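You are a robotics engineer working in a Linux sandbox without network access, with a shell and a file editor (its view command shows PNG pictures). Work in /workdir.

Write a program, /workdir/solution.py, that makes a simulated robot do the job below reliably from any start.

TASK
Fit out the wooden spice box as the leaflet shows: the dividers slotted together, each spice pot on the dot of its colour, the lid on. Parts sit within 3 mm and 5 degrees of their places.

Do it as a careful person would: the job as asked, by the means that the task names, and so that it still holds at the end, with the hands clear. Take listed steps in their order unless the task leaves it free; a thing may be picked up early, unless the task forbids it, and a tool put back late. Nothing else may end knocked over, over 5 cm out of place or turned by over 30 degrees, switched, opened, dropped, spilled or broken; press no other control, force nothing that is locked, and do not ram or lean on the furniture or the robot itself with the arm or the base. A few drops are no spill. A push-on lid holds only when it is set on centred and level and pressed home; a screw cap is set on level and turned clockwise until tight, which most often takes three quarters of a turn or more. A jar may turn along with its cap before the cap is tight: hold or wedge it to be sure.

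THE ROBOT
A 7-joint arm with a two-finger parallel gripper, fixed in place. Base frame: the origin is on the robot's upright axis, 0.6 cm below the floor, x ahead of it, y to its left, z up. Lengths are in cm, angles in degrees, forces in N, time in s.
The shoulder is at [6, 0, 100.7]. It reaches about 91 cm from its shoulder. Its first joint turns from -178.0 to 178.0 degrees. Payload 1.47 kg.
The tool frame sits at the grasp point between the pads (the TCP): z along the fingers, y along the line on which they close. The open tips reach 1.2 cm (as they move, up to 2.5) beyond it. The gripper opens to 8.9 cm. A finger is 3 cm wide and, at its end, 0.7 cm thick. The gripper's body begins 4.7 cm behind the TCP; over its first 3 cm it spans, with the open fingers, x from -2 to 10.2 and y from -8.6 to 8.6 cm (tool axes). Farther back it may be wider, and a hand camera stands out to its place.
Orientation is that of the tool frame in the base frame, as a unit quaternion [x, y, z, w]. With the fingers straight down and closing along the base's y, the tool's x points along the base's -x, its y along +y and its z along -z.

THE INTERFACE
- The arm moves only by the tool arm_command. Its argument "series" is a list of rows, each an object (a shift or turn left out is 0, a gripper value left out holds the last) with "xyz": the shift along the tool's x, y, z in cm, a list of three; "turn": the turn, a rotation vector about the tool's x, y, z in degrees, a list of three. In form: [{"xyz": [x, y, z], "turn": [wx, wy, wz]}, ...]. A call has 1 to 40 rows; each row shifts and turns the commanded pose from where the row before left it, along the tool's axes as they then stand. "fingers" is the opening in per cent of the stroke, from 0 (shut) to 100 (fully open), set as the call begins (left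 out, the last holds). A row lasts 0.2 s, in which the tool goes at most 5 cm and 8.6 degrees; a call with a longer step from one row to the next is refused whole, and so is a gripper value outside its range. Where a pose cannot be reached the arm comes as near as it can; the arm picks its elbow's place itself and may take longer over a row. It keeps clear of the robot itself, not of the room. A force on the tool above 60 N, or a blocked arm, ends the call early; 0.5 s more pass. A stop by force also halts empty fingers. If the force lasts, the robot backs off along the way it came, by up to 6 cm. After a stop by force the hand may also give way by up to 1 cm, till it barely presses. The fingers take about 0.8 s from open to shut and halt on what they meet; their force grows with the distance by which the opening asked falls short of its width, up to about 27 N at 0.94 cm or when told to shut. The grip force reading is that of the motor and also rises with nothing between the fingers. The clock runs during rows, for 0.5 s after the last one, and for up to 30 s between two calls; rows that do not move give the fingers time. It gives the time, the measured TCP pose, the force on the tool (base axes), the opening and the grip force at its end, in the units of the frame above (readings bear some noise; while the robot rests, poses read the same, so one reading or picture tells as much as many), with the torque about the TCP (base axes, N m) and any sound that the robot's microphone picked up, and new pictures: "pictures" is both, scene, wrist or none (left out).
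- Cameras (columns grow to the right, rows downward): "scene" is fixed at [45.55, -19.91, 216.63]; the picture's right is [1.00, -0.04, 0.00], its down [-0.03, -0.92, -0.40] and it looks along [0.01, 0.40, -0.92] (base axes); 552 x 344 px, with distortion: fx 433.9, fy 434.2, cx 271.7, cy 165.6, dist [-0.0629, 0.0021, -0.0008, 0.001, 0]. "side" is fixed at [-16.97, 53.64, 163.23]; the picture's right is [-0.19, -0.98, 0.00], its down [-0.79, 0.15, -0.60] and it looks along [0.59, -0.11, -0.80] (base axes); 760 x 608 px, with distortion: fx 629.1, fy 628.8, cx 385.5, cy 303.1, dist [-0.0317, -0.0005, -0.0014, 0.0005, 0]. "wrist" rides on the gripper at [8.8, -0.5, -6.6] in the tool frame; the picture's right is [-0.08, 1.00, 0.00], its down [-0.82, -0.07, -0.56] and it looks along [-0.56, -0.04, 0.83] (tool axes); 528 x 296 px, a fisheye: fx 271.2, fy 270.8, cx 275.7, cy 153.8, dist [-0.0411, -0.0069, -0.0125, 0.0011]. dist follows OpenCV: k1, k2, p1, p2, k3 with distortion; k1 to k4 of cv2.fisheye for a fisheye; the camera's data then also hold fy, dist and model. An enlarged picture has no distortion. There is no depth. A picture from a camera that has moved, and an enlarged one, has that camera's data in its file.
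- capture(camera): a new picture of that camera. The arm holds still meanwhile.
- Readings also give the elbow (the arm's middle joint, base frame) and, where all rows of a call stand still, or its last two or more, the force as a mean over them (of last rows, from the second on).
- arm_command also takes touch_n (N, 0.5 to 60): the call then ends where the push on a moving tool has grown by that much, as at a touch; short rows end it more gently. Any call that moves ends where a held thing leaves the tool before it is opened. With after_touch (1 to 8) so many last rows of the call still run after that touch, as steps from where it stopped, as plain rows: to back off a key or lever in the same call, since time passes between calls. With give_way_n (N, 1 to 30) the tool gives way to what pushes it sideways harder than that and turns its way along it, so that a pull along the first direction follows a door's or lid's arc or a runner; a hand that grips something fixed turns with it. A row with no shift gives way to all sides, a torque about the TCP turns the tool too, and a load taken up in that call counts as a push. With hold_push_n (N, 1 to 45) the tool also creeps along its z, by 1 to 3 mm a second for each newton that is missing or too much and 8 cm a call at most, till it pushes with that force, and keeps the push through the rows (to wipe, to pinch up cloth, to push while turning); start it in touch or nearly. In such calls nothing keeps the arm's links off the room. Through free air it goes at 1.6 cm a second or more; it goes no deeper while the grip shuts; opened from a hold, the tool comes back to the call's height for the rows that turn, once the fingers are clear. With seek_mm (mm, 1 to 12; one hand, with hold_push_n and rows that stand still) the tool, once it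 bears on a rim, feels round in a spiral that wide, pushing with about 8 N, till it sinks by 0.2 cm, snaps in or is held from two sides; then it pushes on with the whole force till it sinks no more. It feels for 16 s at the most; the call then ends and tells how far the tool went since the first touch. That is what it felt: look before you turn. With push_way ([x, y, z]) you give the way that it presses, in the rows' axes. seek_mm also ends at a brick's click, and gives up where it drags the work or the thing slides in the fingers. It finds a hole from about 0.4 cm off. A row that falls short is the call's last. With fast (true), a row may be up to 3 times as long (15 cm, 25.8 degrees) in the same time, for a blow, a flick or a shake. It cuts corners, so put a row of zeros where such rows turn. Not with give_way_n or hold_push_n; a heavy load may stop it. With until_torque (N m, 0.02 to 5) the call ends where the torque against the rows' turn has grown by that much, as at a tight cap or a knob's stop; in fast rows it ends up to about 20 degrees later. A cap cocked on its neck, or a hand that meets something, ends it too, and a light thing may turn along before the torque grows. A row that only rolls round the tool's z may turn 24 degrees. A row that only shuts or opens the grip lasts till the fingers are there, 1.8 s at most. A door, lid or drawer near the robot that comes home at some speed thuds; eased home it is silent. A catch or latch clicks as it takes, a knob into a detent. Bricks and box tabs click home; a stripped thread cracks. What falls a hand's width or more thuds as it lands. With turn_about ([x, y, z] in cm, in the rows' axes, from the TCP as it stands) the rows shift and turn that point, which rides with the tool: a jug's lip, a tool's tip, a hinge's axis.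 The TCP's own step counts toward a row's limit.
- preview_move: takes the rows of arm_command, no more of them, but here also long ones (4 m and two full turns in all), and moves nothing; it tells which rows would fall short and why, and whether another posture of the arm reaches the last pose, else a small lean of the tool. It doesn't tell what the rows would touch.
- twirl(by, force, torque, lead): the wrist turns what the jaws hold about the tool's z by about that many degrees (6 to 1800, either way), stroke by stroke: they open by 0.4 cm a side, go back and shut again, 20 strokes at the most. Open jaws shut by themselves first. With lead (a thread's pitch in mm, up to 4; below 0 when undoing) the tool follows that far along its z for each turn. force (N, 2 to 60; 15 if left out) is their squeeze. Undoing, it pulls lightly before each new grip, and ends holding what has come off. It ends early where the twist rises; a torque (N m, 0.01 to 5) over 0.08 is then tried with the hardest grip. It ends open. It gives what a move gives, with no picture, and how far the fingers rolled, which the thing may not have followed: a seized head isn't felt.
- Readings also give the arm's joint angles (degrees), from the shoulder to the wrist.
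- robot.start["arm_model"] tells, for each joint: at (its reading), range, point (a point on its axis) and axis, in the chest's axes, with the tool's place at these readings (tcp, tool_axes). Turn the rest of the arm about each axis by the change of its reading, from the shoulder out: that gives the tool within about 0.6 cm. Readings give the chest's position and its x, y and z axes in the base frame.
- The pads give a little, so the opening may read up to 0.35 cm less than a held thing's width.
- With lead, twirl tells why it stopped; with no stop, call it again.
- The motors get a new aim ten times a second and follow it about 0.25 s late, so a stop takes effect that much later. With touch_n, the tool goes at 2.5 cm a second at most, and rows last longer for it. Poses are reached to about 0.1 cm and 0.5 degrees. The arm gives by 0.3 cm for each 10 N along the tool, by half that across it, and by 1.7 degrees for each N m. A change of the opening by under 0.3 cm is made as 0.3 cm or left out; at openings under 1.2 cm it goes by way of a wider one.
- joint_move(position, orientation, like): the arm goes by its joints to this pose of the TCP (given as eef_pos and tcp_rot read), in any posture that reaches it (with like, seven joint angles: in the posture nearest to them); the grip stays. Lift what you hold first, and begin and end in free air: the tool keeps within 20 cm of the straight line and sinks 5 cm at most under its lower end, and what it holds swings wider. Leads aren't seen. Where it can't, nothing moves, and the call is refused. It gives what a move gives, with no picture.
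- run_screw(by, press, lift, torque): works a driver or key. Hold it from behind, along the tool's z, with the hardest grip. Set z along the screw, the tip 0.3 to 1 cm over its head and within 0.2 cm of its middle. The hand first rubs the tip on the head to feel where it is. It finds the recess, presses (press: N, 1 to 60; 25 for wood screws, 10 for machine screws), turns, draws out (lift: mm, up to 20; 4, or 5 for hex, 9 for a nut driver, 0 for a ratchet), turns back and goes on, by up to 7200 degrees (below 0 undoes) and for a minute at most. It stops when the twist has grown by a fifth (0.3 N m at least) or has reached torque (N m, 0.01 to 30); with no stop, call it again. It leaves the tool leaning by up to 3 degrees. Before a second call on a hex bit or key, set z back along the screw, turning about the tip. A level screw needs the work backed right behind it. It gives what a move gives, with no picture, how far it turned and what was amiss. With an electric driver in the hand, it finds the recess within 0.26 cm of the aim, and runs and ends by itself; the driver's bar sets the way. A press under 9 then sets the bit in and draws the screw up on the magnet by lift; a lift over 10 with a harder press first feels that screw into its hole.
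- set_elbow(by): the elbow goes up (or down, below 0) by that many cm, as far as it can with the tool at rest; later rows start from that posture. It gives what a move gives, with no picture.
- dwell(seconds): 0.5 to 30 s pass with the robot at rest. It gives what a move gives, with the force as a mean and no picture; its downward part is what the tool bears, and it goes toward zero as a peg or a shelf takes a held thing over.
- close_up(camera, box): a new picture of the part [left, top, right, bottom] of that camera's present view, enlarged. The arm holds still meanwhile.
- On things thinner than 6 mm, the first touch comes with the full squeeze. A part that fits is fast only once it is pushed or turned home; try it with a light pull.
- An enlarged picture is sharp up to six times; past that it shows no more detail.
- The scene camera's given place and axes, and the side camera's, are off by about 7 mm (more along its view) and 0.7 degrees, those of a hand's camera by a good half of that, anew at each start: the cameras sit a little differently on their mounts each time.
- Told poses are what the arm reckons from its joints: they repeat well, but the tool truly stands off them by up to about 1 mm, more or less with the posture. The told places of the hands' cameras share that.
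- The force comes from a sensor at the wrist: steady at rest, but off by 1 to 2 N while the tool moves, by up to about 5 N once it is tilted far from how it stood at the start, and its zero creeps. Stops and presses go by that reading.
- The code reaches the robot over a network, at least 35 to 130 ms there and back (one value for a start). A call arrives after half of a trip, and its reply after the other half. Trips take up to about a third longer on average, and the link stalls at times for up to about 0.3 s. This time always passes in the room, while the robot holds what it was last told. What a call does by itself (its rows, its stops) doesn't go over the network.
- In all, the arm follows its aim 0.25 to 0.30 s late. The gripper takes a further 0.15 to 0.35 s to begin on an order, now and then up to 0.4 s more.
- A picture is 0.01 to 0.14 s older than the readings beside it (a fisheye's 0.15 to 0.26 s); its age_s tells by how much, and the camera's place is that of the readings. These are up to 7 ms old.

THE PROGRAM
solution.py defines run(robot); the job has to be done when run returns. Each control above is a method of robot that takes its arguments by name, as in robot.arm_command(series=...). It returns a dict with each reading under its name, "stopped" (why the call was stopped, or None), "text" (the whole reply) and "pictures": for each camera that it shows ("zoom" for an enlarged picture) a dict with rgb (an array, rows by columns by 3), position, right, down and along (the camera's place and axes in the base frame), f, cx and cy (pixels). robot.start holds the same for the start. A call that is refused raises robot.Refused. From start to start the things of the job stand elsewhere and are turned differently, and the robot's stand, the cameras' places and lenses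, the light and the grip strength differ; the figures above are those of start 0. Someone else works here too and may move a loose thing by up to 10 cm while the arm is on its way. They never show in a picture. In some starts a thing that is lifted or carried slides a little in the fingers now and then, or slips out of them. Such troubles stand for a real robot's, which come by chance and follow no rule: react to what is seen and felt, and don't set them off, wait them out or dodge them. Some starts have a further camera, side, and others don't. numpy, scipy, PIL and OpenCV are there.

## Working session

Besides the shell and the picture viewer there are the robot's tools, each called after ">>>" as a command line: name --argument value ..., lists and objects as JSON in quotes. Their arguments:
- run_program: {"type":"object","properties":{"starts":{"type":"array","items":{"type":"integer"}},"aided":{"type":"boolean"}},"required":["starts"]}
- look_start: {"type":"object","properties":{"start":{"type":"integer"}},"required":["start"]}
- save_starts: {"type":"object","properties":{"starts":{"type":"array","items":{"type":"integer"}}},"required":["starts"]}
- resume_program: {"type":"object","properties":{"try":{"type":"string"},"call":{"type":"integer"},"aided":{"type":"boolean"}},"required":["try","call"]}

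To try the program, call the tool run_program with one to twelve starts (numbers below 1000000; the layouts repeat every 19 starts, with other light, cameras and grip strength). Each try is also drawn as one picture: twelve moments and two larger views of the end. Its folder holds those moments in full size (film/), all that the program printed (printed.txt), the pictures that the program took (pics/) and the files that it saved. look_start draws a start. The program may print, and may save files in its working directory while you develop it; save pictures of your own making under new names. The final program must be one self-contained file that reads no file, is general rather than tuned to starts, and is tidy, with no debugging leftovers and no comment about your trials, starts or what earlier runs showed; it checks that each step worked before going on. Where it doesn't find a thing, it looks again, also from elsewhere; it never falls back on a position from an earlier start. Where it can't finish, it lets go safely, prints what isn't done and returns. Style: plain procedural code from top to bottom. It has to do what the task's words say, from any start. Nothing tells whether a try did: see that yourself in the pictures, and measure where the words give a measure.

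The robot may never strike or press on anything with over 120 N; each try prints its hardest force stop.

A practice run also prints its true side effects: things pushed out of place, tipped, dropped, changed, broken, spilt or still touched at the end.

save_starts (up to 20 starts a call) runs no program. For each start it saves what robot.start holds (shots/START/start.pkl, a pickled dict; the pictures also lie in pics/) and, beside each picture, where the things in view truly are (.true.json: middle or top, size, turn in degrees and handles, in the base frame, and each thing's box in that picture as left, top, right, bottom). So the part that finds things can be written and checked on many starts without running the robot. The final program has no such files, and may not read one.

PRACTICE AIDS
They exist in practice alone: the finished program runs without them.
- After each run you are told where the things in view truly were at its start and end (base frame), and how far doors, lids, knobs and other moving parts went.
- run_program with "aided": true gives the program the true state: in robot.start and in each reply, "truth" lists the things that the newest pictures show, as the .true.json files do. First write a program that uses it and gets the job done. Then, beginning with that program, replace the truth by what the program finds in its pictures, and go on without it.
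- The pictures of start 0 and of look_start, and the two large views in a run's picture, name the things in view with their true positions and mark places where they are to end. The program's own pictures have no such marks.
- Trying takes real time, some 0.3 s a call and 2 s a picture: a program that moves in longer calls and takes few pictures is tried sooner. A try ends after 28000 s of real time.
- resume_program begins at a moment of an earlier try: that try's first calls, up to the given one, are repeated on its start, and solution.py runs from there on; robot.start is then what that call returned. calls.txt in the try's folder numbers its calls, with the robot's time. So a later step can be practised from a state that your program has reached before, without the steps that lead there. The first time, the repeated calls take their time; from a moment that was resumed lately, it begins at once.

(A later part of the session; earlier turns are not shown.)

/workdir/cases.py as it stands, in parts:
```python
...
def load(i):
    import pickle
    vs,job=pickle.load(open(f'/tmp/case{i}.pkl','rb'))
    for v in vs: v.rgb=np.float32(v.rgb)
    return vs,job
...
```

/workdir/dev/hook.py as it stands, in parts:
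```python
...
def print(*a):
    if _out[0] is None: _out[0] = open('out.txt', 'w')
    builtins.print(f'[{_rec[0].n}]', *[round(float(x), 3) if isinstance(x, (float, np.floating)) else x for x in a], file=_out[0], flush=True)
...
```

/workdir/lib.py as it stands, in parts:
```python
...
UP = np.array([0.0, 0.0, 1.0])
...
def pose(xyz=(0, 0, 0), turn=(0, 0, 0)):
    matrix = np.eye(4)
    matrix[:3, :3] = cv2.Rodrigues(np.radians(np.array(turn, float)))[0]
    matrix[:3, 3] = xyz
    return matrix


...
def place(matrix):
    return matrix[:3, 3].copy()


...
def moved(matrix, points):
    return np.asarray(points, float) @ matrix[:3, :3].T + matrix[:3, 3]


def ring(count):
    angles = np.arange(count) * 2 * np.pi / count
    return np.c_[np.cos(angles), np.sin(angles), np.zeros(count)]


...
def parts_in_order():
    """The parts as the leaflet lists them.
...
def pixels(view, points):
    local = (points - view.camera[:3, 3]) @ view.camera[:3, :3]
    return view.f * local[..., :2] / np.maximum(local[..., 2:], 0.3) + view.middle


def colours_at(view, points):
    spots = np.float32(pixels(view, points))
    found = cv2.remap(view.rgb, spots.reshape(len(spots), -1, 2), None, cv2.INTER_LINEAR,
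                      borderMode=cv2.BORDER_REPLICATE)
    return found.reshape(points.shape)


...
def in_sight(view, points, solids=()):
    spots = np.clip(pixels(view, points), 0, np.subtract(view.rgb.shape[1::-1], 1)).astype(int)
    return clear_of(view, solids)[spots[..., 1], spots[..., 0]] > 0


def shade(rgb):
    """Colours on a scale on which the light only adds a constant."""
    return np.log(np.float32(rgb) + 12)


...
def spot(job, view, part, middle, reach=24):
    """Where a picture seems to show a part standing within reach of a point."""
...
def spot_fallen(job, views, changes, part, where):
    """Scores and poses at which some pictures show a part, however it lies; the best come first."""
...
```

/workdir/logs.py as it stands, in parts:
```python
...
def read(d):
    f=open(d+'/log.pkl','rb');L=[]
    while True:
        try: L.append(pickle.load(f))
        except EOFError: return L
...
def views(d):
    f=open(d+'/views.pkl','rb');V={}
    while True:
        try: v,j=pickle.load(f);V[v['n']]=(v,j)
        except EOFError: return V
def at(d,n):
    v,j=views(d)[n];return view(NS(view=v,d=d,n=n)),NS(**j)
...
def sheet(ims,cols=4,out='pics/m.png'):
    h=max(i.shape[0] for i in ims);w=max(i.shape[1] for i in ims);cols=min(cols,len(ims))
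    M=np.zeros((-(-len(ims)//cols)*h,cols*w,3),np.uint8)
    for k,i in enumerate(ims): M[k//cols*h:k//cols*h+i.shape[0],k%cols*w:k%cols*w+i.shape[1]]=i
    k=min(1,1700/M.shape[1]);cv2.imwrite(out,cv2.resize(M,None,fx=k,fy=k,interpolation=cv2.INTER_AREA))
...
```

```bash
cd /workdir; python3 score.py 031 | cut -c1-3500; cat o.sh; cat calls.py; sed -n 40,80p logs.py
```

```text
031_start5020 {'divider': 0.07, 'pot': 85.03, 'lid': 27.3} reach 1 ['INJ pale [-3.2,3.4,3.4]t12@37', 'fallen back pale divider 12@59', 'INJ red [-14.2,-6.6,1.4]t0@212', 'INJ green [-13.7,-10.1,1.4]t180@256', 'fallen green pot 178@280', 'stand 58 123@288', 'fallen green pot 94@319', 'stand 58 11@328', 'fallen green pot 178@360', 'stand 58 120@369', 'fallen green pot 94@402', 'stand 58 11@411', 'fallen green pot 180@443', 'stand 58 122@451', 'fallen green pot 93@482', 'stand 58 10@491', 'fallen green pot 179@523', 'stand 58 121@532', 'INJ black [-6.7,0.0,2.2]t0@561', 'INJ brown [0.1,-7.4,2.5]t90@624', 'fallen brown pot 89@652', 'stand 0 89@660', 'fallen brown pot 89@688', 'stand 0 89@696', 'fallen brown pot 88@725', 'stand 58 30@733', 'fallen brown pot 178@764', 'stand 58 121@772', 'fallen brown pot 84@803', 'missed brown pot@809', 'stand -20 9@821', 'refused@824', 'fallen brown pot 88@854', 'stand 56 7@863', 'fallen brown pot 88@896', 'stand 56 7@905', 'INJ orange [-14.2,-3.4,1.6]t90@958', 'fallen orange pot 91@982', 'stand 58 18@990', 'fallen orange pot 179@1022', 'stand 58 121@1029', 'fallen orange pot 179@1060', 'stand 58 122@1067', 'fallen orange pot 176@1098', 'stand 58 118@1107', 'fallen orange pot 85@1140', 'stand 58 8@1148', 'fallen orange pot 90@1179', 'stand 58 7@1189', 'fallen orange pot 177@1221', 'stand 58 119@1229'] [1240] Not in place: green pot, brown pot, orange 
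031_start5023 {'divider': 0.11, 'pot': 32.83, 'lid': 31.99} reach 9 ['INJ pale [-3.2,-3.3,3.3]t12@72', 'fallen front pale divider 11@94', 'INJ dark [18.4,-6.2,0.7]t81@164', 'fallen right dark divider 79@184', 'scoop 0.59@206', 'INJ red [-14.1,6.4,1.6]t90@267', 'fallen red pot 92@288', 'stand 58 19@298', 'fallen red pot 177@327', 'stand 58 119@335', 'fallen red pot 90@362', 'stand 58 7@371', 'fallen red pot 174@401', 'stand 58 116@409', 'fallen red pot 91@435', 'stand 58 8@444', 'fallen red pot 174@474', 'stand 58 116@482', 'fallen red pot 90@509', 'stand 58 7@518', 'INJ white@592', 'fallen white pot 76@617', 'missed white pot@622', 'refused@629', 'drag [3.58 2.73 0.  ]@629', 'refused@633', 'fallen white pot 56@657', 'missed white pot@663', 'fallen white pot 85@691', 'missed white pot@696', 'missed white pot@704', 'missed white pot@712', 'drag [ 1.04 -1.09  0.  ]@714', 'fallen white pot 91@746', 'missed white pot@751', 'stand 0 91@762', 'fallen white pot 174@789', 'missed white pot@794', 'missed white pot@802', 'missed white pot@809', 'drag [-1.46  0.36  0.  ]@811', 'fallen white pot 173@841', 'stand 58 115@849', 'fallen white pot 123@877', 'missed white pot@883', 'INJ pink [-13.8,-1.3,1.4]t0@928', 'INJ purple [7.3,-6.2,2.4]t90@995', 'fallen purple pot 90@1020', 'stand 0 90@1028', 'fallen purple pot 90@1056', 'stand 58 8@1065', 'fallen purple pot 91@1095', 'stand 58 8@1103', 'fallen purple pot 174@1129', 'missed purple pot@1134', 'stand 58 122@1145', 'fallen purple pot 90@1174', 'stand 58 17@1182', 'fallen purple pot 91@1209', 'stand 0 91@1217', 'doubt yellow pot@1226'] [1229] Not in place: yellow pot, red pot, white po
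031_start5026 {'divider': 0.1, 'pot': 0.2, 'lid': 0.15} reach 2 ['INJ pale [-1.8,-3.7,3.2]t11@70', 'fallen front pale divider 10@92', 'INJ dark [8.7,-8.4,3.5]t90@132', 'fallen left dark divider 89@154', 'scoop 0.6@175', 'INJ dark [2.9,-3.9,3.4]t90@210', 'fallen right dark divider 90@232', 'scoop 0.6@255', 'INJ yellow [-7.1,7.2,2.2]t0@290', 'missed green pot@350', 'INJ black [-6.7,0.0,2.2]t0@396', 'doubt white pot@443', 'unseated white pot@445', 'INJ pink [-5.9,-6.1,2.5]t90@513', 'fallen pink pot 91@537', 'missed pink pot@542', 'missed pink pot@550', 'drag [-3.34 -3.02  0.  ]@552', 'fallen pink pot 91@584', 'drag [-1.03  1.09  0.  ]@584', 'fallen pink pot 84@614', 'stand 0 83@623', 'fallen pink pot 91@656', 'stand 58 8@665', 'INJ lid [8.0,1.7,5.7]t12@763', 'fallen lid 13@794'] [814] The spice box is fitted out.
031_start5029 {'divider': 0.12, 'pot': 24.34, 'lid': 32.16} reach 2 ['INJ pale [-3.4,-3.4,3.3]t12@69', 'fallen front pale divider 12@91', 'INJ dark [-4.6,-3.7,3.3]t90@138', 'fallen left dark divider 89@161', 'scoop 0.65@184', 'INJ yellow [-18.4,2.8,2.2]t13@253', 'unseen in hand@271', 'unseen in hand@273', 'doubt yellow pot@279', 'unseated yellow pot@281', 'INJ black [-9.6,-3.0,5.3]t5@367', 'fallen black pot 4@396', 'stand 0 1@404', 'INJ brown [-0.1,-7.3,2.4]t90@474', 'fallen brown pot 90@503', 'stand 0 91@511', 'fallen brown pot 90@541', 'stand 58 7@550', 'fallen brown pot 179@583', 'stand 58 121@591', 'fallen brown pot 90@622', 'stand 58 7@631', 'fallen brown pot 179@664', 'stand 58 121@672', 'fallen brown pot 90@703', 'stand 58 6@712', 'fallen brown pot 179@745', 'stand 58 121@754', 'missed pink pot@775', 'INJ purple [-13.6,-9.9,2.2]t57@840', 'fallen purple pot 54@868', 'stand 46 7@876', 'fallen purple pot 1@910', 'stand 0 1@917', 'fallen purple pot 1@952', 'stand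 0 1@959', 'fallen purple pot 2@994', 'stand 0 2@1002', 'fallen purple pot 2@1037', 'stand 0 2@1045', 'fallen purple pot 1@1080', 'stand 0 1@1087', 'fallen purple pot 0@1122', 'stand 0 0@1129', 'doubt black pot@1138', 'fallen brown pot 56@1214', 'drag [-1.09 -1.03  0.  ]@1214', 'fallen brown pot 67@1245', 'drag [-3.74  2.5   0.  ]@1245', 'fallen brown pot 57@1275', 'drag [ 3.83 -2.36  0.  ]@1275', 'fallen brown pot 58@1306', 'missed brown pot@1312', 'missed brown pot@1320', 'drag [-3.48  2.86  0.  ]@1322', 'fallen brown pot 54@1354', 'drag [ 3.49 -2.84  0.  ]@1354', 'doubt orange pot@1363', 'doubt yellow pot@1365'] [1368] Not in place: yellow pot, brown pot, orange
#!/bin/bash
sed 's/  */ /g; s/\[ /[/g' runs/$1/out.txt | awk -F'[][]' -v a=$2 -v b=$3 '$2>=a && $2<=b' | grep -v -e "${4:-xxxx}" | cut -c1-110
import logs,sys,numpy as np
from lib import *
d='runs/'+sys.argv[1];L=logs.read(d);V=logs.views(d);a,b=int(sys.argv[2]),int(sys.argv[3]);B=inv(V[max(n for n in V if n<=b)][1]['box'])
R=lambda x:str(np.round(x,1).tolist()).replace(' ','')
for i in range(a,b+1):
    n,k,r=L[i]
    if 'eef_pos' not in r: continue
    T=[t for t in r.get('truth',[]) if sys.argv[4] in t['name']]
    t=min(T,key=lambda t:norm(np.subtract(t['centre'],r['eef_pos']))) if T else None
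    print(i,len(k.get('series',[])),*[f'{x[:5]}{np.round(y,1)}' for x,y in k.items() if x in('fingers','touch_n','hold_push_n')],R(moved(B,r['eef_pos'])),'F',R(r['force']),r['width'],(r['stopped'] or '')[8:20],t and (R(moved(B,t['centre'])),t['tilt'],t['yaw']))
    k=min(1,1700/M.shape[1]);cv2.imwrite(out,cv2.resize(M,None,fx=k,fy=k,interpolation=cv2.INTER_AREA))
if __name__=='__main__':
    import sys,glob
    ims=[]
    for a in sys.argv[1:]:
        if not a.isdigit(): d='runs/'+a;F=fits(d);continue
        a=str(min(n for n in pics(d) if n>=int(a)));X=[x for x in F if x.n==int(a)]
        X=list({(x.who,x.part and x.part.name):x for x in sorted(X,key=lambda x:x.share)}.values())
        im=draw(view(X[0]),[(x.pose,x.edges) for x in X]) if X else np.uint8(255*(cv2.imread(pics(d)[int(a)])/255)**.7)
        cv2.putText(im,d[5:]+' '+a,(3,12),0,.45,(0,255,255),1);ims.append(im)
    sheet(ims,4 if len(ims)!=6 else 3)
```

```bash
cd /workdir && ./o.sh 031_start5029 541 553; python3 calls.py 031_start5029 541 553 brown; ./o.sh 031_start5020 319 331; python3 calls.py 031_start5020 319 331 green; ./o.sh 031_start5026 656 668; python3 calls.py 031_start5026 656 668 pink; grep -n -A22 "^def pot_grips" runs/019*/solution.py | head -30
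```

```text
[541] dividers [0.61, 0.44, 0.4]
[541] dividers [0.55, 0.53, 0.47]
[541] pots 0 []
[541] fallen 13.5/-0.0/0.0t90 11.0/0.0/0.4t126 7.7/2.7/0.3t80
[541] EVENT fallen brown pot 90
[547] reach 0.077
[548] grip 4.88 [1.94 -0. 0.57] 25.0 [-0.5, 0.7, -0.6]
[550] EVENT stand 58 7
542 3 finge65.2 [14.5,-15.2,27.5] F [-0.3,0.3,0.0] 5.8  ('[27.2,-12.5,2.2]', 90, 132.0)
543 40 [25.7,-13.3,16.0] F [-0.4,0.7,-0.3] 5.8  ('[27.2,-12.5,2.2]', 90, 132.0)
544 9 [27.1,-13.0,14.1] F [-0.4,0.4,0.0] 5.8  ('[27.2,-12.5,2.2]', 90, 132.0)
545 6 [27.1,-13.0,8.0] F [-0.4,0.4,-0.3] 5.8  ('[27.2,-12.5,2.2]', 90, 132.0)
546 5 [27.1,-13.0,8.1] F [-0.4,0.6,-0.3] 5.8  ('[27.2,-12.5,2.2]', 90, 132.0)
547 15 touch3.5 [27.2,-13.1,3.5] F [-0.3,0.5,-0.4] 5.8  ('[27.2,-12.5,2.2]', 90, 132.0)
548 3 finge0.0 [27.1,-13.1,3.5] F [-0.5,0.7,-0.6] 4.88  ('[27.2,-12.5,2.2]', 90, 132.0)
549 4 [27.1,-13.1,5.5] F [-0.4,0.4,-1.2] 4.88  ('[27.2,-12.5,4.2]', 90, 132.0)
550 2 [27.1,-13.1,9.6] F [-0.7,0.2,-1.0] 4.88  ('[27.2,-12.5,8.3]', 90, 132.0)
551 3 [27.1,-13.1,14.2] F [-0.5,0.5,-1.2] 4.88  ('[27.2,-12.5,12.8]', 90, 132.0)
552 40 [26.6,-13.6,14.6] F [-0.3,0.8,-1.1] 4.88  ('[26.6,-12.3,13.8]', 173, -57.0)
553 3 [26.5,-13.6,14.3] F [-0.3,0.4,-1.1] 4.88  ('[26.6,-12.3,13.4]', 173, -58.0)
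[319] dividers [0.4, 0.4, 0.36]
[319] dividers [0.51, 0.48, 0.47]
[319] pots 0 []
[319] fallen 14.3/0.7/0.0t94
[319] EVENT fallen green pot 94
[325] reach 0.163
[326] grip 4.8 [1.93 -0. 0.79] 25.0 [0.0, 0.2, -0.5]
[328] EVENT stand 58 11
320 3 finge65.2 [19.3,-13.5,28.0] F [0.3,-0.5,-0.5] 5.77  ('[31.1,-11.9,2.3]', 90, 144.0)
321 40 [30.8,-12.5,14.8] F [-0.4,0.6,-0.5] 5.77  ('[31.1,-11.9,2.3]', 90, 144.0)
322 5 [31.1,-12.4,14.1] F [0.2,0.6,-0.6] 5.77  ('[31.1,-11.9,2.3]', 90, 144.0)
323 6 [31.1,-12.5,7.9] F [-0.1,0.4,-0.6] 5.77  ('[31.1,-11.9,2.3]', 90, 144.0)
324 5 [31.1,-12.5,8.0] F [-0.2,0.3,0.1] 5.77  ('[31.1,-11.9,2.3]', 90, 144.0)
325 15 touch3.5 [31.1,-12.5,3.5] F [0.0,0.3,-0.5] 5.77  ('[31.1,-11.9,2.3]', 90, 144.0)
326 3 finge0.0 [31.1,-12.5,3.5] F [0.0,0.2,-0.5] 4.8  ('[31.1,-11.9,2.2]', 90, 142.0)
327 4 [31.1,-12.5,5.4] F [-0.3,0.5,-1.9] 4.8  ('[31.1,-11.9,4.2]', 90, 142.0)
328 2 [31.0,-12.5,9.8] F [-0.1,0.9,-1.7] 4.8  ('[30.9,-11.9,8.5]', 90, 142.0)
329 2 [31.1,-12.5,14.2] F [-0.1,0.9,-2.5] 4.8  ('[31.0,-11.8,13.0]', 90, 142.0)
330 40 [30.3,-11.8,14.2] F [0.0,0.2,-1.6] 4.8  ('[30.5,-10.6,13.4]', 173, -88.0)
331 7 [30.3,-11.7,6.4] F [0.1,0.3,-1.8] 4.8  ('[30.5,-10.5,5.6]', 173, -88.0)
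[656] dividers [0.52, 0.39, 0.38]
[656] dividers [0.47, 0.45, 0.44]
[656] pots 1 [0.03]
[656] groove 0.207
[656] fallen 15.0/0.8/0.2t91 10.6/1.2/0.9t93 10.3/1.7/0.9t69 9.6/0.9/0.9t89
[656] EVENT fallen pink pot 91
[662] reach 0.063
[663] grip 4.8 [1.95 -0. 0.61] 25.0 [-0.9, 0.6, 0.4]
[665] EVENT stand 58 8
657 3 finge65.2 [13.9,-16.9,28.0] F [-1.0,0.6,0.7] 5.8  ('[25.4,-13.3,2.2]', 90, 123.0)
658 40 [24.0,-14.4,16.0] F [-1.1,0.7,0.4] 5.8  ('[25.4,-13.3,2.2]', 90, 123.0)
659 9 [25.3,-14.1,14.2] F [-1.1,0.4,0.6] 5.8  ('[25.4,-13.3,2.2]', 90, 123.0)
660 6 [25.2,-14.0,8.0] F [-1.1,0.7,0.6] 5.8  ('[25.4,-13.3,2.2]', 90, 123.0)
661 5 [25.2,-14.1,8.0] F [-1.2,0.5,0.5] 5.8  ('[25.4,-13.3,2.2]', 90, 123.0)
662 15 touch3.5 [25.3,-14.1,3.5] F [-0.9,0.7,0.4] 5.8  ('[25.4,-13.3,2.2]', 90, 123.0)
663 3 finge0.0 [25.3,-14.1,3.5] F [-0.9,0.6,0.4] 4.8  ('[25.4,-13.3,2.2]', 90, 122.0)
664 4 [25.3,-14.1,5.5] F [-1.0,0.6,-0.4] 4.8  ('[25.3,-13.4,4.2]', 90, 122.0)
665 2 [25.2,-14.1,9.7] F [-1.3,0.7,-0.3] 4.8  ('[25.4,-13.3,8.4]', 90, 122.0)
666 3 [25.3,-14.2,14.2] F [-1.0,0.7,-0.4] 4.8  ('[25.3,-13.4,12.9]', 90, 122.0)
667 40 [25.3,-14.6,14.5] F [-0.9,0.5,-0.5] 4.8  ('[25.3,-13.5,13.6]', 7, 34.0)
668 4 [25.3,-14.5,14.3] F [-0.9,0.4,-0.2] 4.8  ('[25.3,-13.5,13.4]', 7, 35.0)
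runs/019_start18/solution.py:1271:def pot_grips(job, part, frame):
runs/019_start18/solution.py-1272-    """Ways to take a fallen pot, as cost, pose of the hand and width: round its wall, or else by its ends."""
runs/019_start18/solution.py-1273-    tilt, mouth = tilt_of(frame), bearing(frame[:3, 2])
runs/019_start18/solution.py-1274-    ways = [(turn, part.width, depth, 0.8) for depth in (2.2, 1.2, 0.3)
runs/019_start18/solution.py-1275-            for turn in (range(0, 360, 30) if abs(tilt - 90) > 75 else (0, 180))]
runs/019_start18/solution.py-1276-    if abs(tilt - 90) < 20:
runs/019_start18/solution.py-1277-        ways += [(turn, part.high, 2.2, past) for turn in (-90, 90) for past in (0.5, -0.9)]
runs/019_start18/solution.py-1278-    grips = []
runs/019_start18/solution.py-1279-    for (turn, width, depth, past), lean in product(ways, range(-25, 56, 5)):
runs/019_start18/solution.py-1280-        grip = hand(moved(frame, -UP * depth), mouth + turn, lean) @ pose((0, 0, past - tip_reach(width)))
runs/019_start18/solution.py-1281-        held = inv(grip) @ frame
runs/019_start18/solution.py-1282-        stand = lean_to_stand(held)
runs/019_start18/solution.py-1283-        left = 70 if stand is None else tilt_of(hand((0, 0, 0), 0, stand) @ held) + 0.2 * abs(stand)
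runs/019_start18/solution.py-1284-        grips.append((left + 0.5 * abs(lean) - 10 * (depth + past), grip, width))
runs/019_start18/solution.py-1285-    return grips
runs/019_start18/solution.py-1286-
runs/019_start18/solution.py-1287-
runs/019_start18/solution.py-1288-def stand_up(job, part, held):
runs/019_start18/solution.py-1289-    """Sets a pot on the empty divider rest: on its base, or else lying where the combs keep it from rolling off."""
runs/019_start18/solution.py-1290-    slots = [place(source) for source in job.sources["divider"]]
runs/019_start18/solution.py-1291-    middle = (np.min(slots, axis=0) + np.max(slots, axis=0)) / 2
runs/019_start18/solution.py-1292-    heading = outward(job, middle)
runs/019_start18/solution.py-1293-    away = heading + wrap(yaw_of(job.sources["divider"][-1]) + 90 - heading, 180)
--
runs/019_start19/solution.py:1271:def pot_grips(job, part, frame):
runs/019_start19/solution.py-1272-    """Ways to take a fallen pot, as cost, pose of the hand and width: round its wall, or else by its ends."""
runs/019_start19/solution.py-1273-    tilt, mouth = tilt_of(frame), bearing(frame[:3, 2])
runs/019_start19/solution.py-1274-    ways = [(turn, part.width, depth, 0.8) for depth in (2.2, 1.2, 0.3)
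runs/019_start19/solution.py-1275-            for turn in (range(0, 360, 30) if abs(tilt - 90) > 75 else (0, 180))]
runs/019_start19/solution.py-1276-    if abs(tilt - 90) < 20:
```

```bash
cd /workdir && cat cases.py | head -40; cat > /tmp/v.py <<'E'
import logs,sys
from lib import *
ims=[]
for run,n,c in (('031_start5029',541,'brown'),('031_start5020',319,'green'),('031_start5023',288,'red'),('031_start5020',982,'orange'),('031_start5026',656,'pink')):
    d='runs/'+run;L=logs.read(d);V=logs.views(d)
    t=[t for t in L[n+1][2]['truth'] if c in t['name']][0]
    ns=[m for m in V if m<=n][-7:]
    for m in ns:
        v,j=logs.at(d,m);x,y=np.int32(pixels(v,np.array(t['centre'])))
        im=np.pad(np.uint8(255*(v.rgb[...,::-1]/255)**.8),((60,60),(60,60),(0,0)))[max(y,0):y+120,max(x,0):x+120]
        ims.append(cv2.resize(im,(240,240)) if im.size else np.zeros((240,240,3),np.uint8))
logs.sheet(ims,7)
E
PYTHONPATH=.:$PYTHONPATH python3 /tmp/v.py
```

```text
import logs,glob,numpy as np
from types import SimpleNamespace as NS
MORE={'018_start13':[52,109,149,262,303],'018_start14':[268],'018_start15':[51,127,208,266,304,488,655,750,823],'018_start16':[313,352,612],'018_start17':[52,114,175,347,618],'018_start18':[53,259,492,544,683,1127,1248,1534]}
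def ring_case(d,n):
    from lib import place,pose
    V=logs.views(d);name=[' '.join(l.split()[2:-2]) for l in open(d+'/out.txt') if 'PART' in l and int(l[1:l.find(']')])<n][-1]
    ns=sorted(k for k in V if k<=n)[-7:];first=max(i for i,k in enumerate(ns) if abs(np.degrees(np.arcsin(V[k][0]['tool'][2,0]))-15)<.7 or i==0)
    if first<=3: ns=ns[first:]
    A=np.zeros((3,3));b=np.zeros(3)
    for k in ns:
        v=V[k][0];u=v['tool'][:3,:3]@pose(turn=(0,-24,0))[:3,2];P=np.eye(3)-np.outer(u,u);A+=P;b+=P@place(v['camera'])
    return name,np.linalg.solve(A,b),ns
def cases():
    import pickle,os
    if os.path.exists('cases.pkl') and os.path.getmtime('cases.pkl')>os.path.getmtime('cases.py'): return pickle.load(open('cases.pkl','rb'))
    C=_cases()
    for c in C:
        c.views=[logs.at(c.d,n)[0] for n in c.ns];c.job=logs.at(c.d,c.ns[0])[1]
        for v in c.views: v.rgb=np.uint8(v.rgb)
    for i,c in enumerate(C): pickle.dump((c.views,c.job),open(f'/tmp/case{i}.pkl','wb'));del c.views,c.job
    pickle.dump(C,open('cases.pkl','wb'));return C
def load(i):
    import pickle
    vs,job=pickle.load(open(f'/tmp/case{i}.pkl','rb'))
    for v in vs: v.rgb=np.float32(v.rgb)
    return vs,job
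def _cases():
    C=[]
    for d in sorted(glob.glob('runs/014_*'))+['runs/012_start1','runs/012_start6']+['runs/'+k for k in MORE]:
        L=logs.read(d)
        if '012' in d: X=[('left dark divider',[66.5,-4,76.5],[93,96,98,100,102,104])] if 'start1' in d else [('left dark divider',[64,-9,77],[125,127,129,131,133,135])]
        elif d[5:] in MORE: X=[ring_case(d,n) for n in MORE[d[5:]]]
        else: X=[eval(l.split('CASE')[1]) for l in open(d+'/out.txt') if 'CASE' in l]
        for name,where,ns in X:
            col,kind=('spice '+name).split()[-2:]
            T=[]
            for n in ns:
                for t in L[n][2]['truth']:
                    if t['name'].startswith(col+' ') and kind in t['name'] and all(np.linalg.norm(np.subtract(t['centre'],u['centre']))>.3 for u in T): T.append(t)
            C.append(NS(d=d,name=name,where=np.array(where),ns=ns,truth=T,kind=kind,all={tuple(t['centre']) for n in ns for t in L[n][2]['truth'] if 'centre' in t}))
```

View /workdir/pics/m.png

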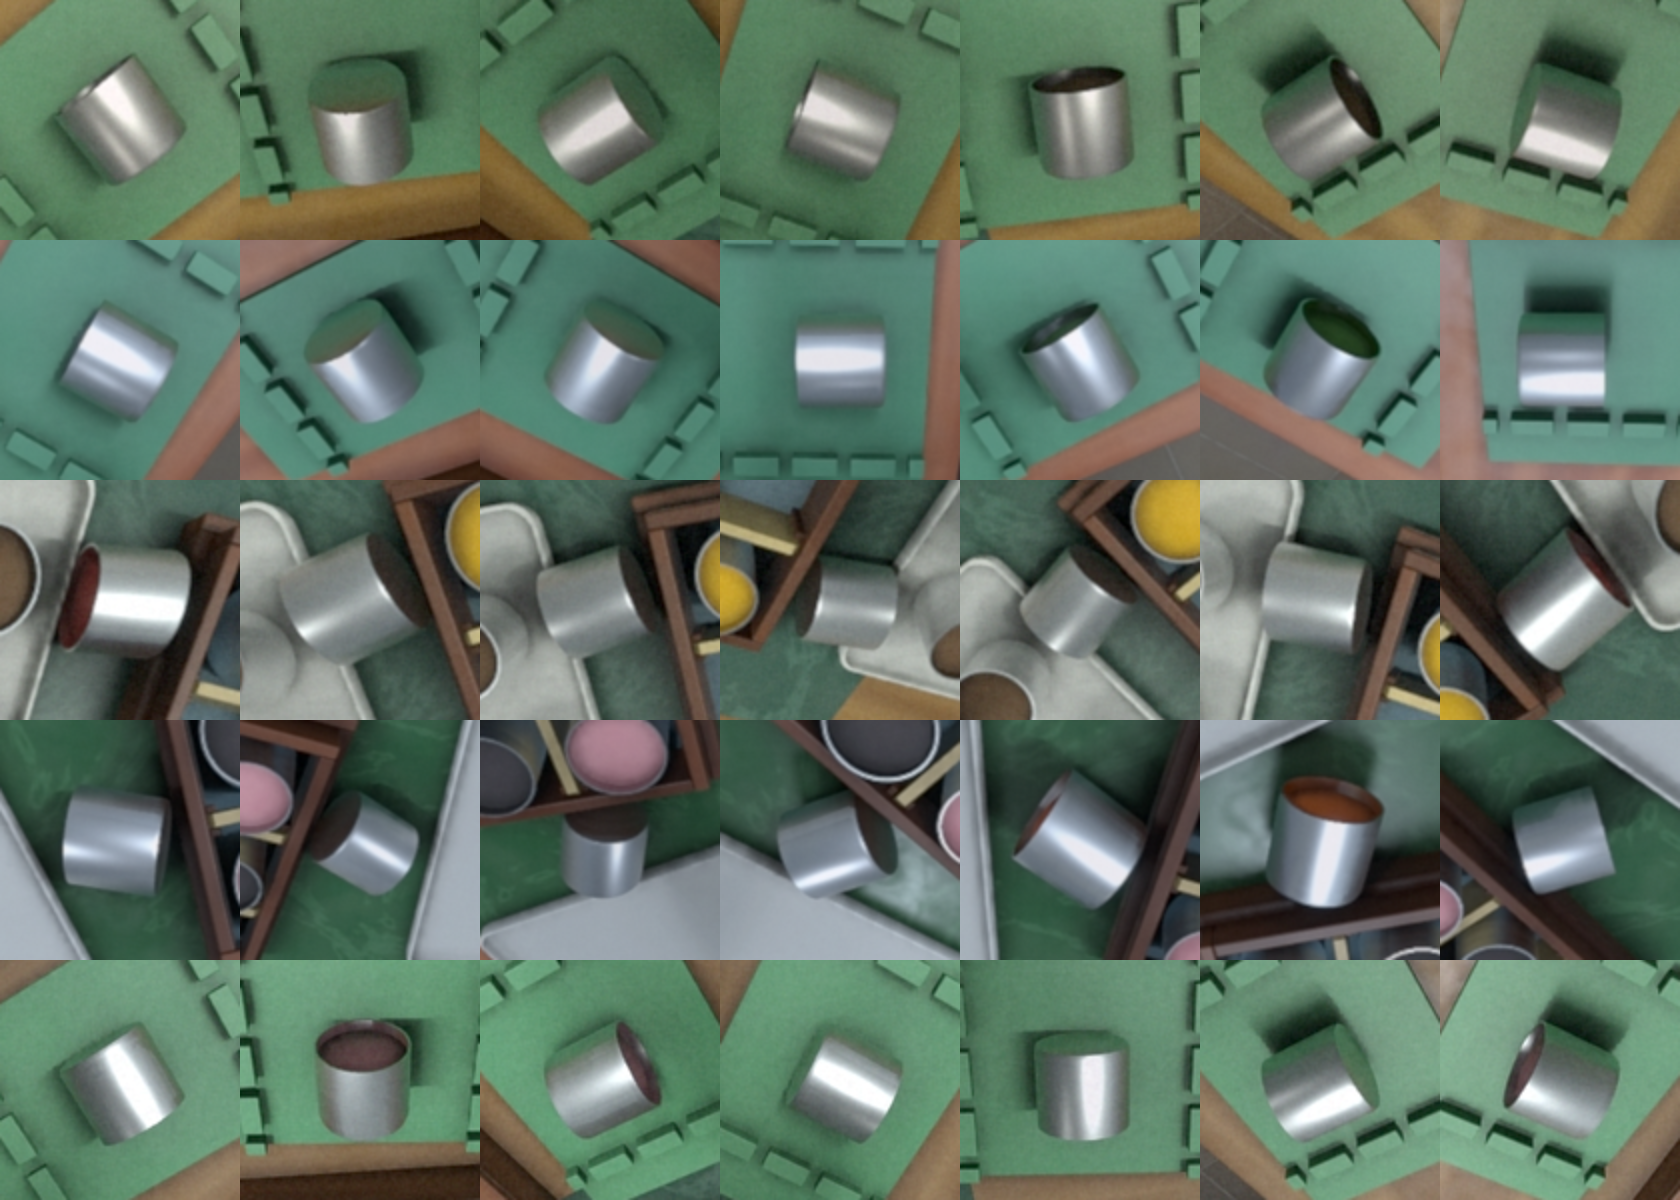

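```bash
cd /workdir && grep -c "EVENT fallen .* pot" runs/*/out.txt | grep -v ':0'; python3 - <<'E'
import logs
L=logs.read('runs/031_start5029');print([t for t in L[543][2]['truth'] if 'brown' in t['name']])
E
grep -n -B2 -A32 "^def take_fallen" src/60_recover.py | grep DEV
```

```text
runs/018_start14/out.txt:1
runs/018_start15/out.txt:4
runs/018_start16/out.txt:28
runs/018_start17/out.txt:1
runs/018_start18/out.txt:90
runs/019_start18/out.txt:22
runs/019_start19/out.txt:8
runs/019_start25/out.txt:1
runs/022_start18/out.txt:2
runs/031_start5020/out.txt:21
runs/031_start5023/out.txt:20
runs/031_start5026/out.txt:4
runs/031_start5029/out.txt:20
[{'name': 'brown spice pot', 'centre': [68.1, 6.3, 78.0], 'size': [4.9, 4.9, 4.4], 'yaw': 132.0, 'tilt': 90, 'foot_top_z': [74.8, 81.1]}]
178-    print("EVENT fallen", part.name, round(tilt_of(frame)))  # DEV
```

```bash
cd /workdir && cat > /tmp/g.py <<'E'
import logs,glob,re,pickle,lib
from lib import *
lib.print=lambda *a:None
out=[]
for d in sorted(glob.glob('runs/01[89]_*')+glob.glob('runs/022_*')+glob.glob('runs/031_*')):
    ev=[(int(m[1]),m[2]) for l in open(d+'/out.txt') if (m:=re.match(r'\[(\d+)\] EVENT fallen (\w+) pot',l))]
    if not ev: continue
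    try: L=logs.read(d);V=logs.views(d)
    except Exception as e: print(d,e);continue
    seen=[]
    for n,c in ev:
        T=[t for m in range(n-6,n+2) for t in L[m][2].get('truth',[]) if t['name']==c+' spice pot']
        if not T or abs(T[-1]['tilt']-90)>40: continue
        t=T[-1]
        if any(c==k and norm(np.subtract(t['centre'],p))<1.5 for k,p in seen) or sum(c==k for k,p in seen)>=3: continue
        seen.append((c,t['centre']))
        ns=sorted(k for k in V if k<=n)[-7:];vs=[logs.at(d,m)[0] for m in ns];job=logs.at(d,ns[-1])[1]
        part=[p for p in parts_in_order() if p.name==c+' pot'][0]
        job.chance=np.random.default_rng(0);where=np.array(t['centre']);spot(job,vs[0],part,where)
        F=[(s,f) for s,f in spot_fallen(job,vs,[],part,where) if norm(moved(f,-UP*2.2)-where)<1]
        print(d,n,c,t['tilt'],[round(s,1) for s,f in F],flush=True)
        if F:
            for v in vs: v.rgb=np.uint8(v.rgb)
            out.append((d,n,c,vs,job.colours,F[0][1]))
    logs.views.cache_clear()
pickle.dump(out,open('/tmp/ends.pkl','wb'))
E
time PYTHONPATH=.:$PYTHONPATH python3 /tmp/g.py 2>&1 | cut -c6-70
```

```text
Still running in the background as job /tmp/bash_jobs.1000/af912069d509 (pid 9897).
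```

```bash
cd /workdir && grep -c . /tmp/bash_jobs.1000/af912069d509/stdout; grep '\[\]' /tmp/bash_jobs.1000/af912069d509/stdout; cat > /tmp/h.py <<'E'
import logs,pickle
from lib import *
C=pickle.load(open('/tmp/ends.pkl','rb'));ims=[]
for i,(d,n,c,vs,cols,f) in enumerate(C):
    row=[]
    for w in (f,f@pose(-UP*4.4,(180,0,0))):
        cs=[(place(v.camera)-place(w))@w[:3,2]/norm(place(v.camera)-place(w)) for v in vs];v=vs[np.argmax(cs)]
        x,y=np.int32(pixels(v,place(w)));im=np.pad(np.uint8(255*(v.rgb[...,::-1]/255)**.7),((40,40),(40,40),(0,0)))[y:y+80,x:x+80]
        im=cv2.resize(im,(140,140));cv2.putText(im,f'{max(cs):.2f}',(3,135),0,.45,(0,255,255),1);row.append(im)
    im=np.pad(np.hstack(row),((0,4),(0,4),(0,0)));cv2.putText(im,f'{i} {c}',(3,14),0,.55,(0,255,255),2);ims.append(im)
logs.sheet(ims,6)
E
PYTHONPATH=.:$PYTHONPATH python3 /tmp/h.py
```

```text
36
018_start18 1127 green 90 []
018_start18 2828 black 90 []
018_start18 3659 purple 90 []
031_start5020 1098 orange 90 []Traceback (most recent call last):
  File "/tmp/h.py", line 9, in <module>
    im=cv2.resize(im,(140,140));cv2.putText(im,f'{max(cs):.2f}',(3,135),0,.45,(0,255,255),1);row.append(im)
cv2.error: OpenCV(4.12.0) /io/opencv/modules/imgproc/src/resize.cpp:4208: error: (-215:Assertion failed) !ssize.empty() in function 'resize'
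```

View /workdir/pics/m.png

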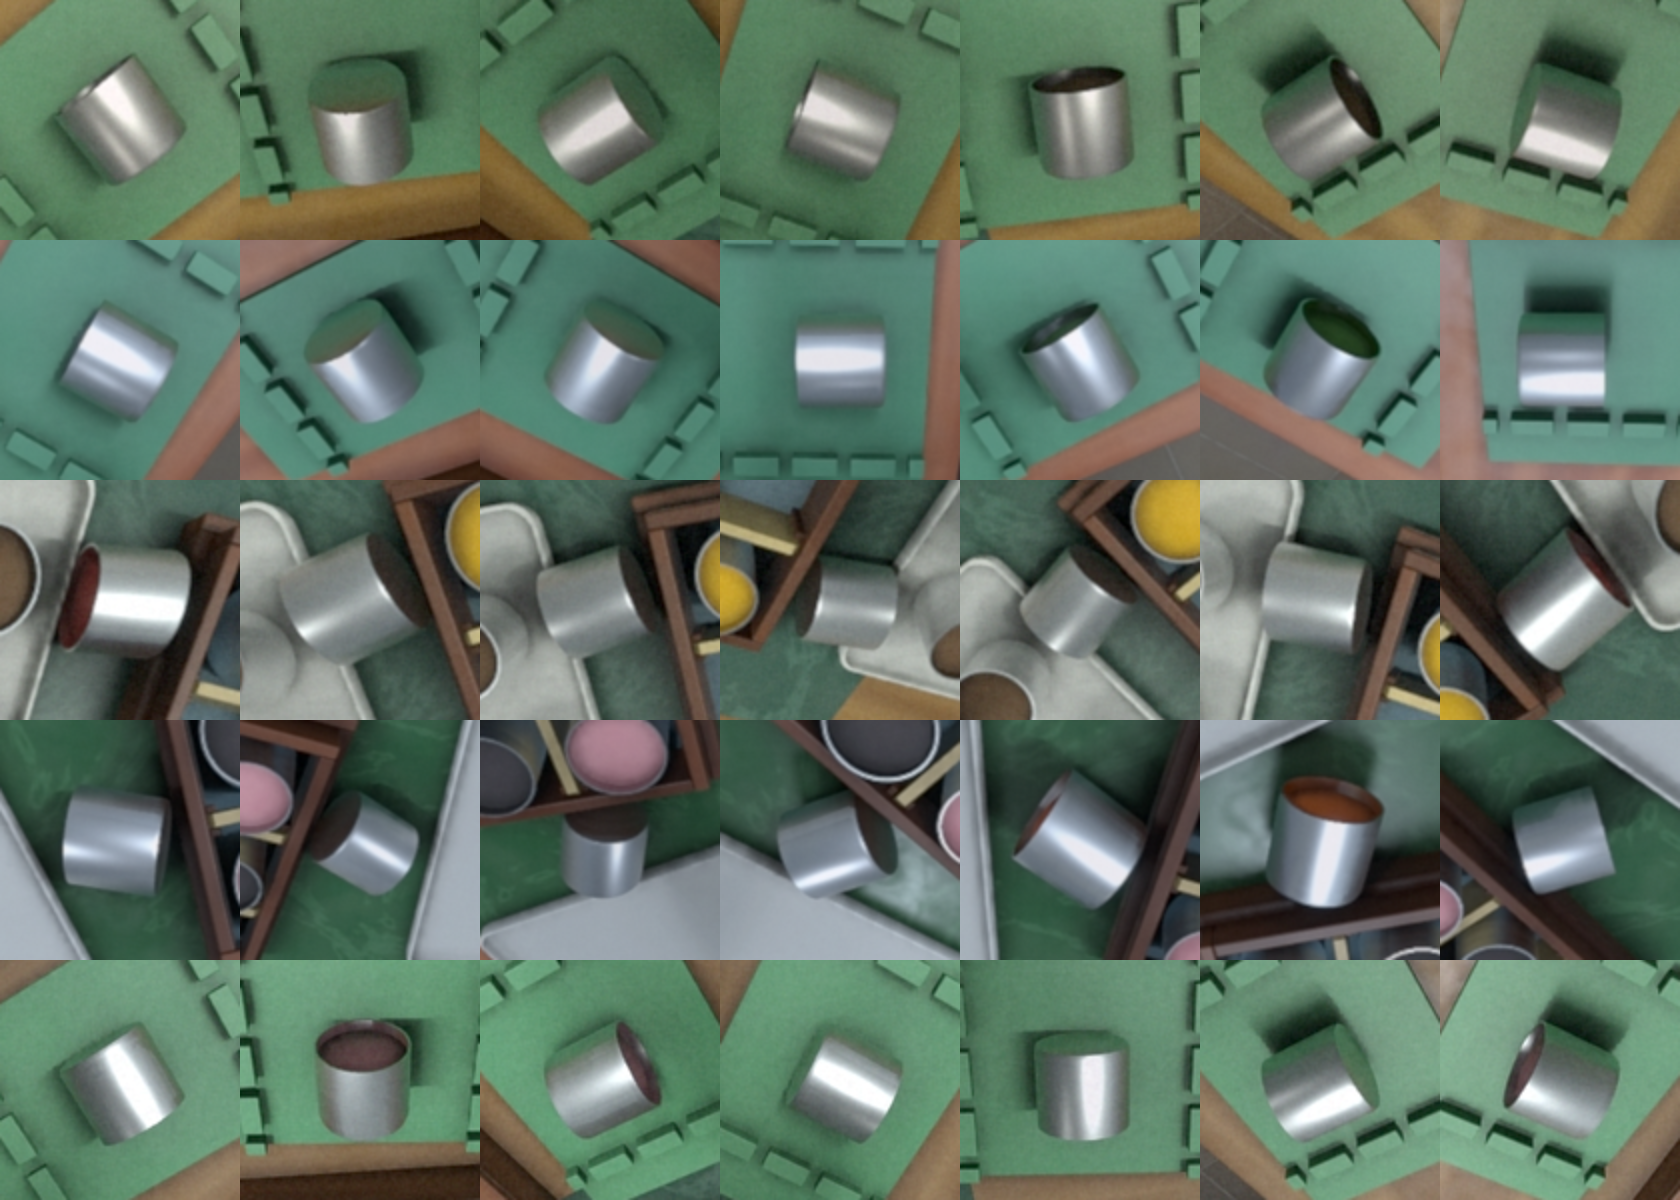

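```bash
cd /workdir && cat > /tmp/h.py <<'E'
import logs,pickle
from lib import *
C=pickle.load(open('/tmp/ends.pkl','rb'));ims=[]
for i,(d,n,c,vs,cols,f) in enumerate(C):
    row=[];S=[]
    for v in vs: v.rgb=np.float32(v.rgb)
    for w in (f,f@pose(-UP*4.4,(180,0,0))):
        cs=[(place(v.camera)-place(w))@w[:3,2]/norm(place(v.camera)-place(w))*in_sight(v,place(w)) for v in vs];v=vs[np.argmax(cs)]
        x,y=np.clip(np.int32(pixels(v,place(w))),0,480);im=np.pad(np.uint8(255*(v.rgb[...,::-1]/255)**.7),((40,40),(40,40),(0,0)))[y:y+80,x:x+80]
        im=cv2.resize(im,(140,140));cv2.putText(im,f'{max(cs):.2f}',(3,135),0,.45,(0,255,255),1);row.append(im)
        S.append(np.median(colours_at(v,moved(w,ring(12))),axis=0))
    g=[min(norm(shade(s)-shade(k*cols[c])) for k in (.2,.25,.3,.36,.43,.5,.6)) for s in S]
    print(i,c,np.int32(cols[c]),*np.int32(S),np.round(g,2),'LR'[np.argmin(g)])
    im=np.pad(np.hstack(row),((0,4),(0,4),(0,0)));cv2.putText(im,f'{i} {c} '+'LR'[np.argmin(g)],(3,14),0,.55,(0,255,255),2);ims.append(im)
logs.sheet(ims,6)
E
PYTHONPATH=.:$PYTHONPATH python3 /tmp/h.py
```

```text
0 green [ 76 110  48] [35 48 18] [119 118 110] [0.09 1.46] L
1 purple [72 55 81] [19 16 22] [70 82 72] [0.09 0.9 ] L
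2 white [196 219 217] [78 91 89] [54 63 60] [0.08 0.09] L
3 green [53 84 45] [48 49 43] [17 25 14] [0.48 0.05] R
4 purple [56 39 72] [28 20 37] [18 29 28] [0.03 0.4 ] L
5 red [125  36  44] [36 17 17] [69 56 37] [0.22 0.74] L
6 red [125  36  44] [33  8  7] [52 85 53] [0.17 1.21] L
7 red [125  36  44] [48 16 14] [65 76 49] [0.16 1.06] L
8 purple [66 44 75] [21 16 23] [59 73 47] [0.13 0.86] L
9 brown [70 55 45] [14 15 11] [52 74 53] [0.12 0.84] L
10 green [63 98 49] [51 79 60] [11 28 10] [0.66 0.2 ] R
11 brown [87 66 54] [67 42 36] [58 67 68] [0.23 0.74] L
12 brown [87 66 54] [46 88 67] [14 15 11] [0.89 0.11] R
13 brown [87 66 54] [14 14 11] [64 78 56] [0.12 0.73] L
14 orange [166  79  35] [27 21 19] [55 31 15] [0.53 0.15] R
15 red [152  49  35] [27 26 21] [35 16 14] [0.66 0.26] R
16 red [152  49  35] [67 95 62] [87 81 77] [1.27 1.28] L
17 white [207 216 208] [228 238 238] [79 93 88] [1.  0.1] R
18 white [207 216 208] [119 125 122] [55 85 61] [0.05 0.26] L
19 white [207 216 208] [120 124 118] [59 40 24] [0.07 0.47] L
20 purple [83 55 94] [57 39 38] [27 36 38] [0.35 0.35] R
21 purple [83 55 94] [15 12 19] [ 65 105  75] [0.07 1.02] L
22 purple [83 55 94] [19 14 25] [ 59 104  72] [0.07 0.98] L
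23 pink [151 113 121] [29 24 24] [35 34 35] [0.07 0.19] L
24 pink [151 113 121] [58 40 42] [27 26 22] [0.06 0.13] L
25 pink [151 113 121] [53 38 38] [57 91 63] [0.1  0.48] L
26 brown [90 64 43] [59 61 52] [42 27 19] [0.65 0.08] R
27 brown [90 64 43] [47 73 48] [20 18 11] [0.71 0.1 ] R
28 brown [90 64 43] [50 63 39] [26 22 12] [0.51 0.1 ] R
29 purple [72 48 72] [31 17 29] [42 25 16] [0.11 0.48] L
```

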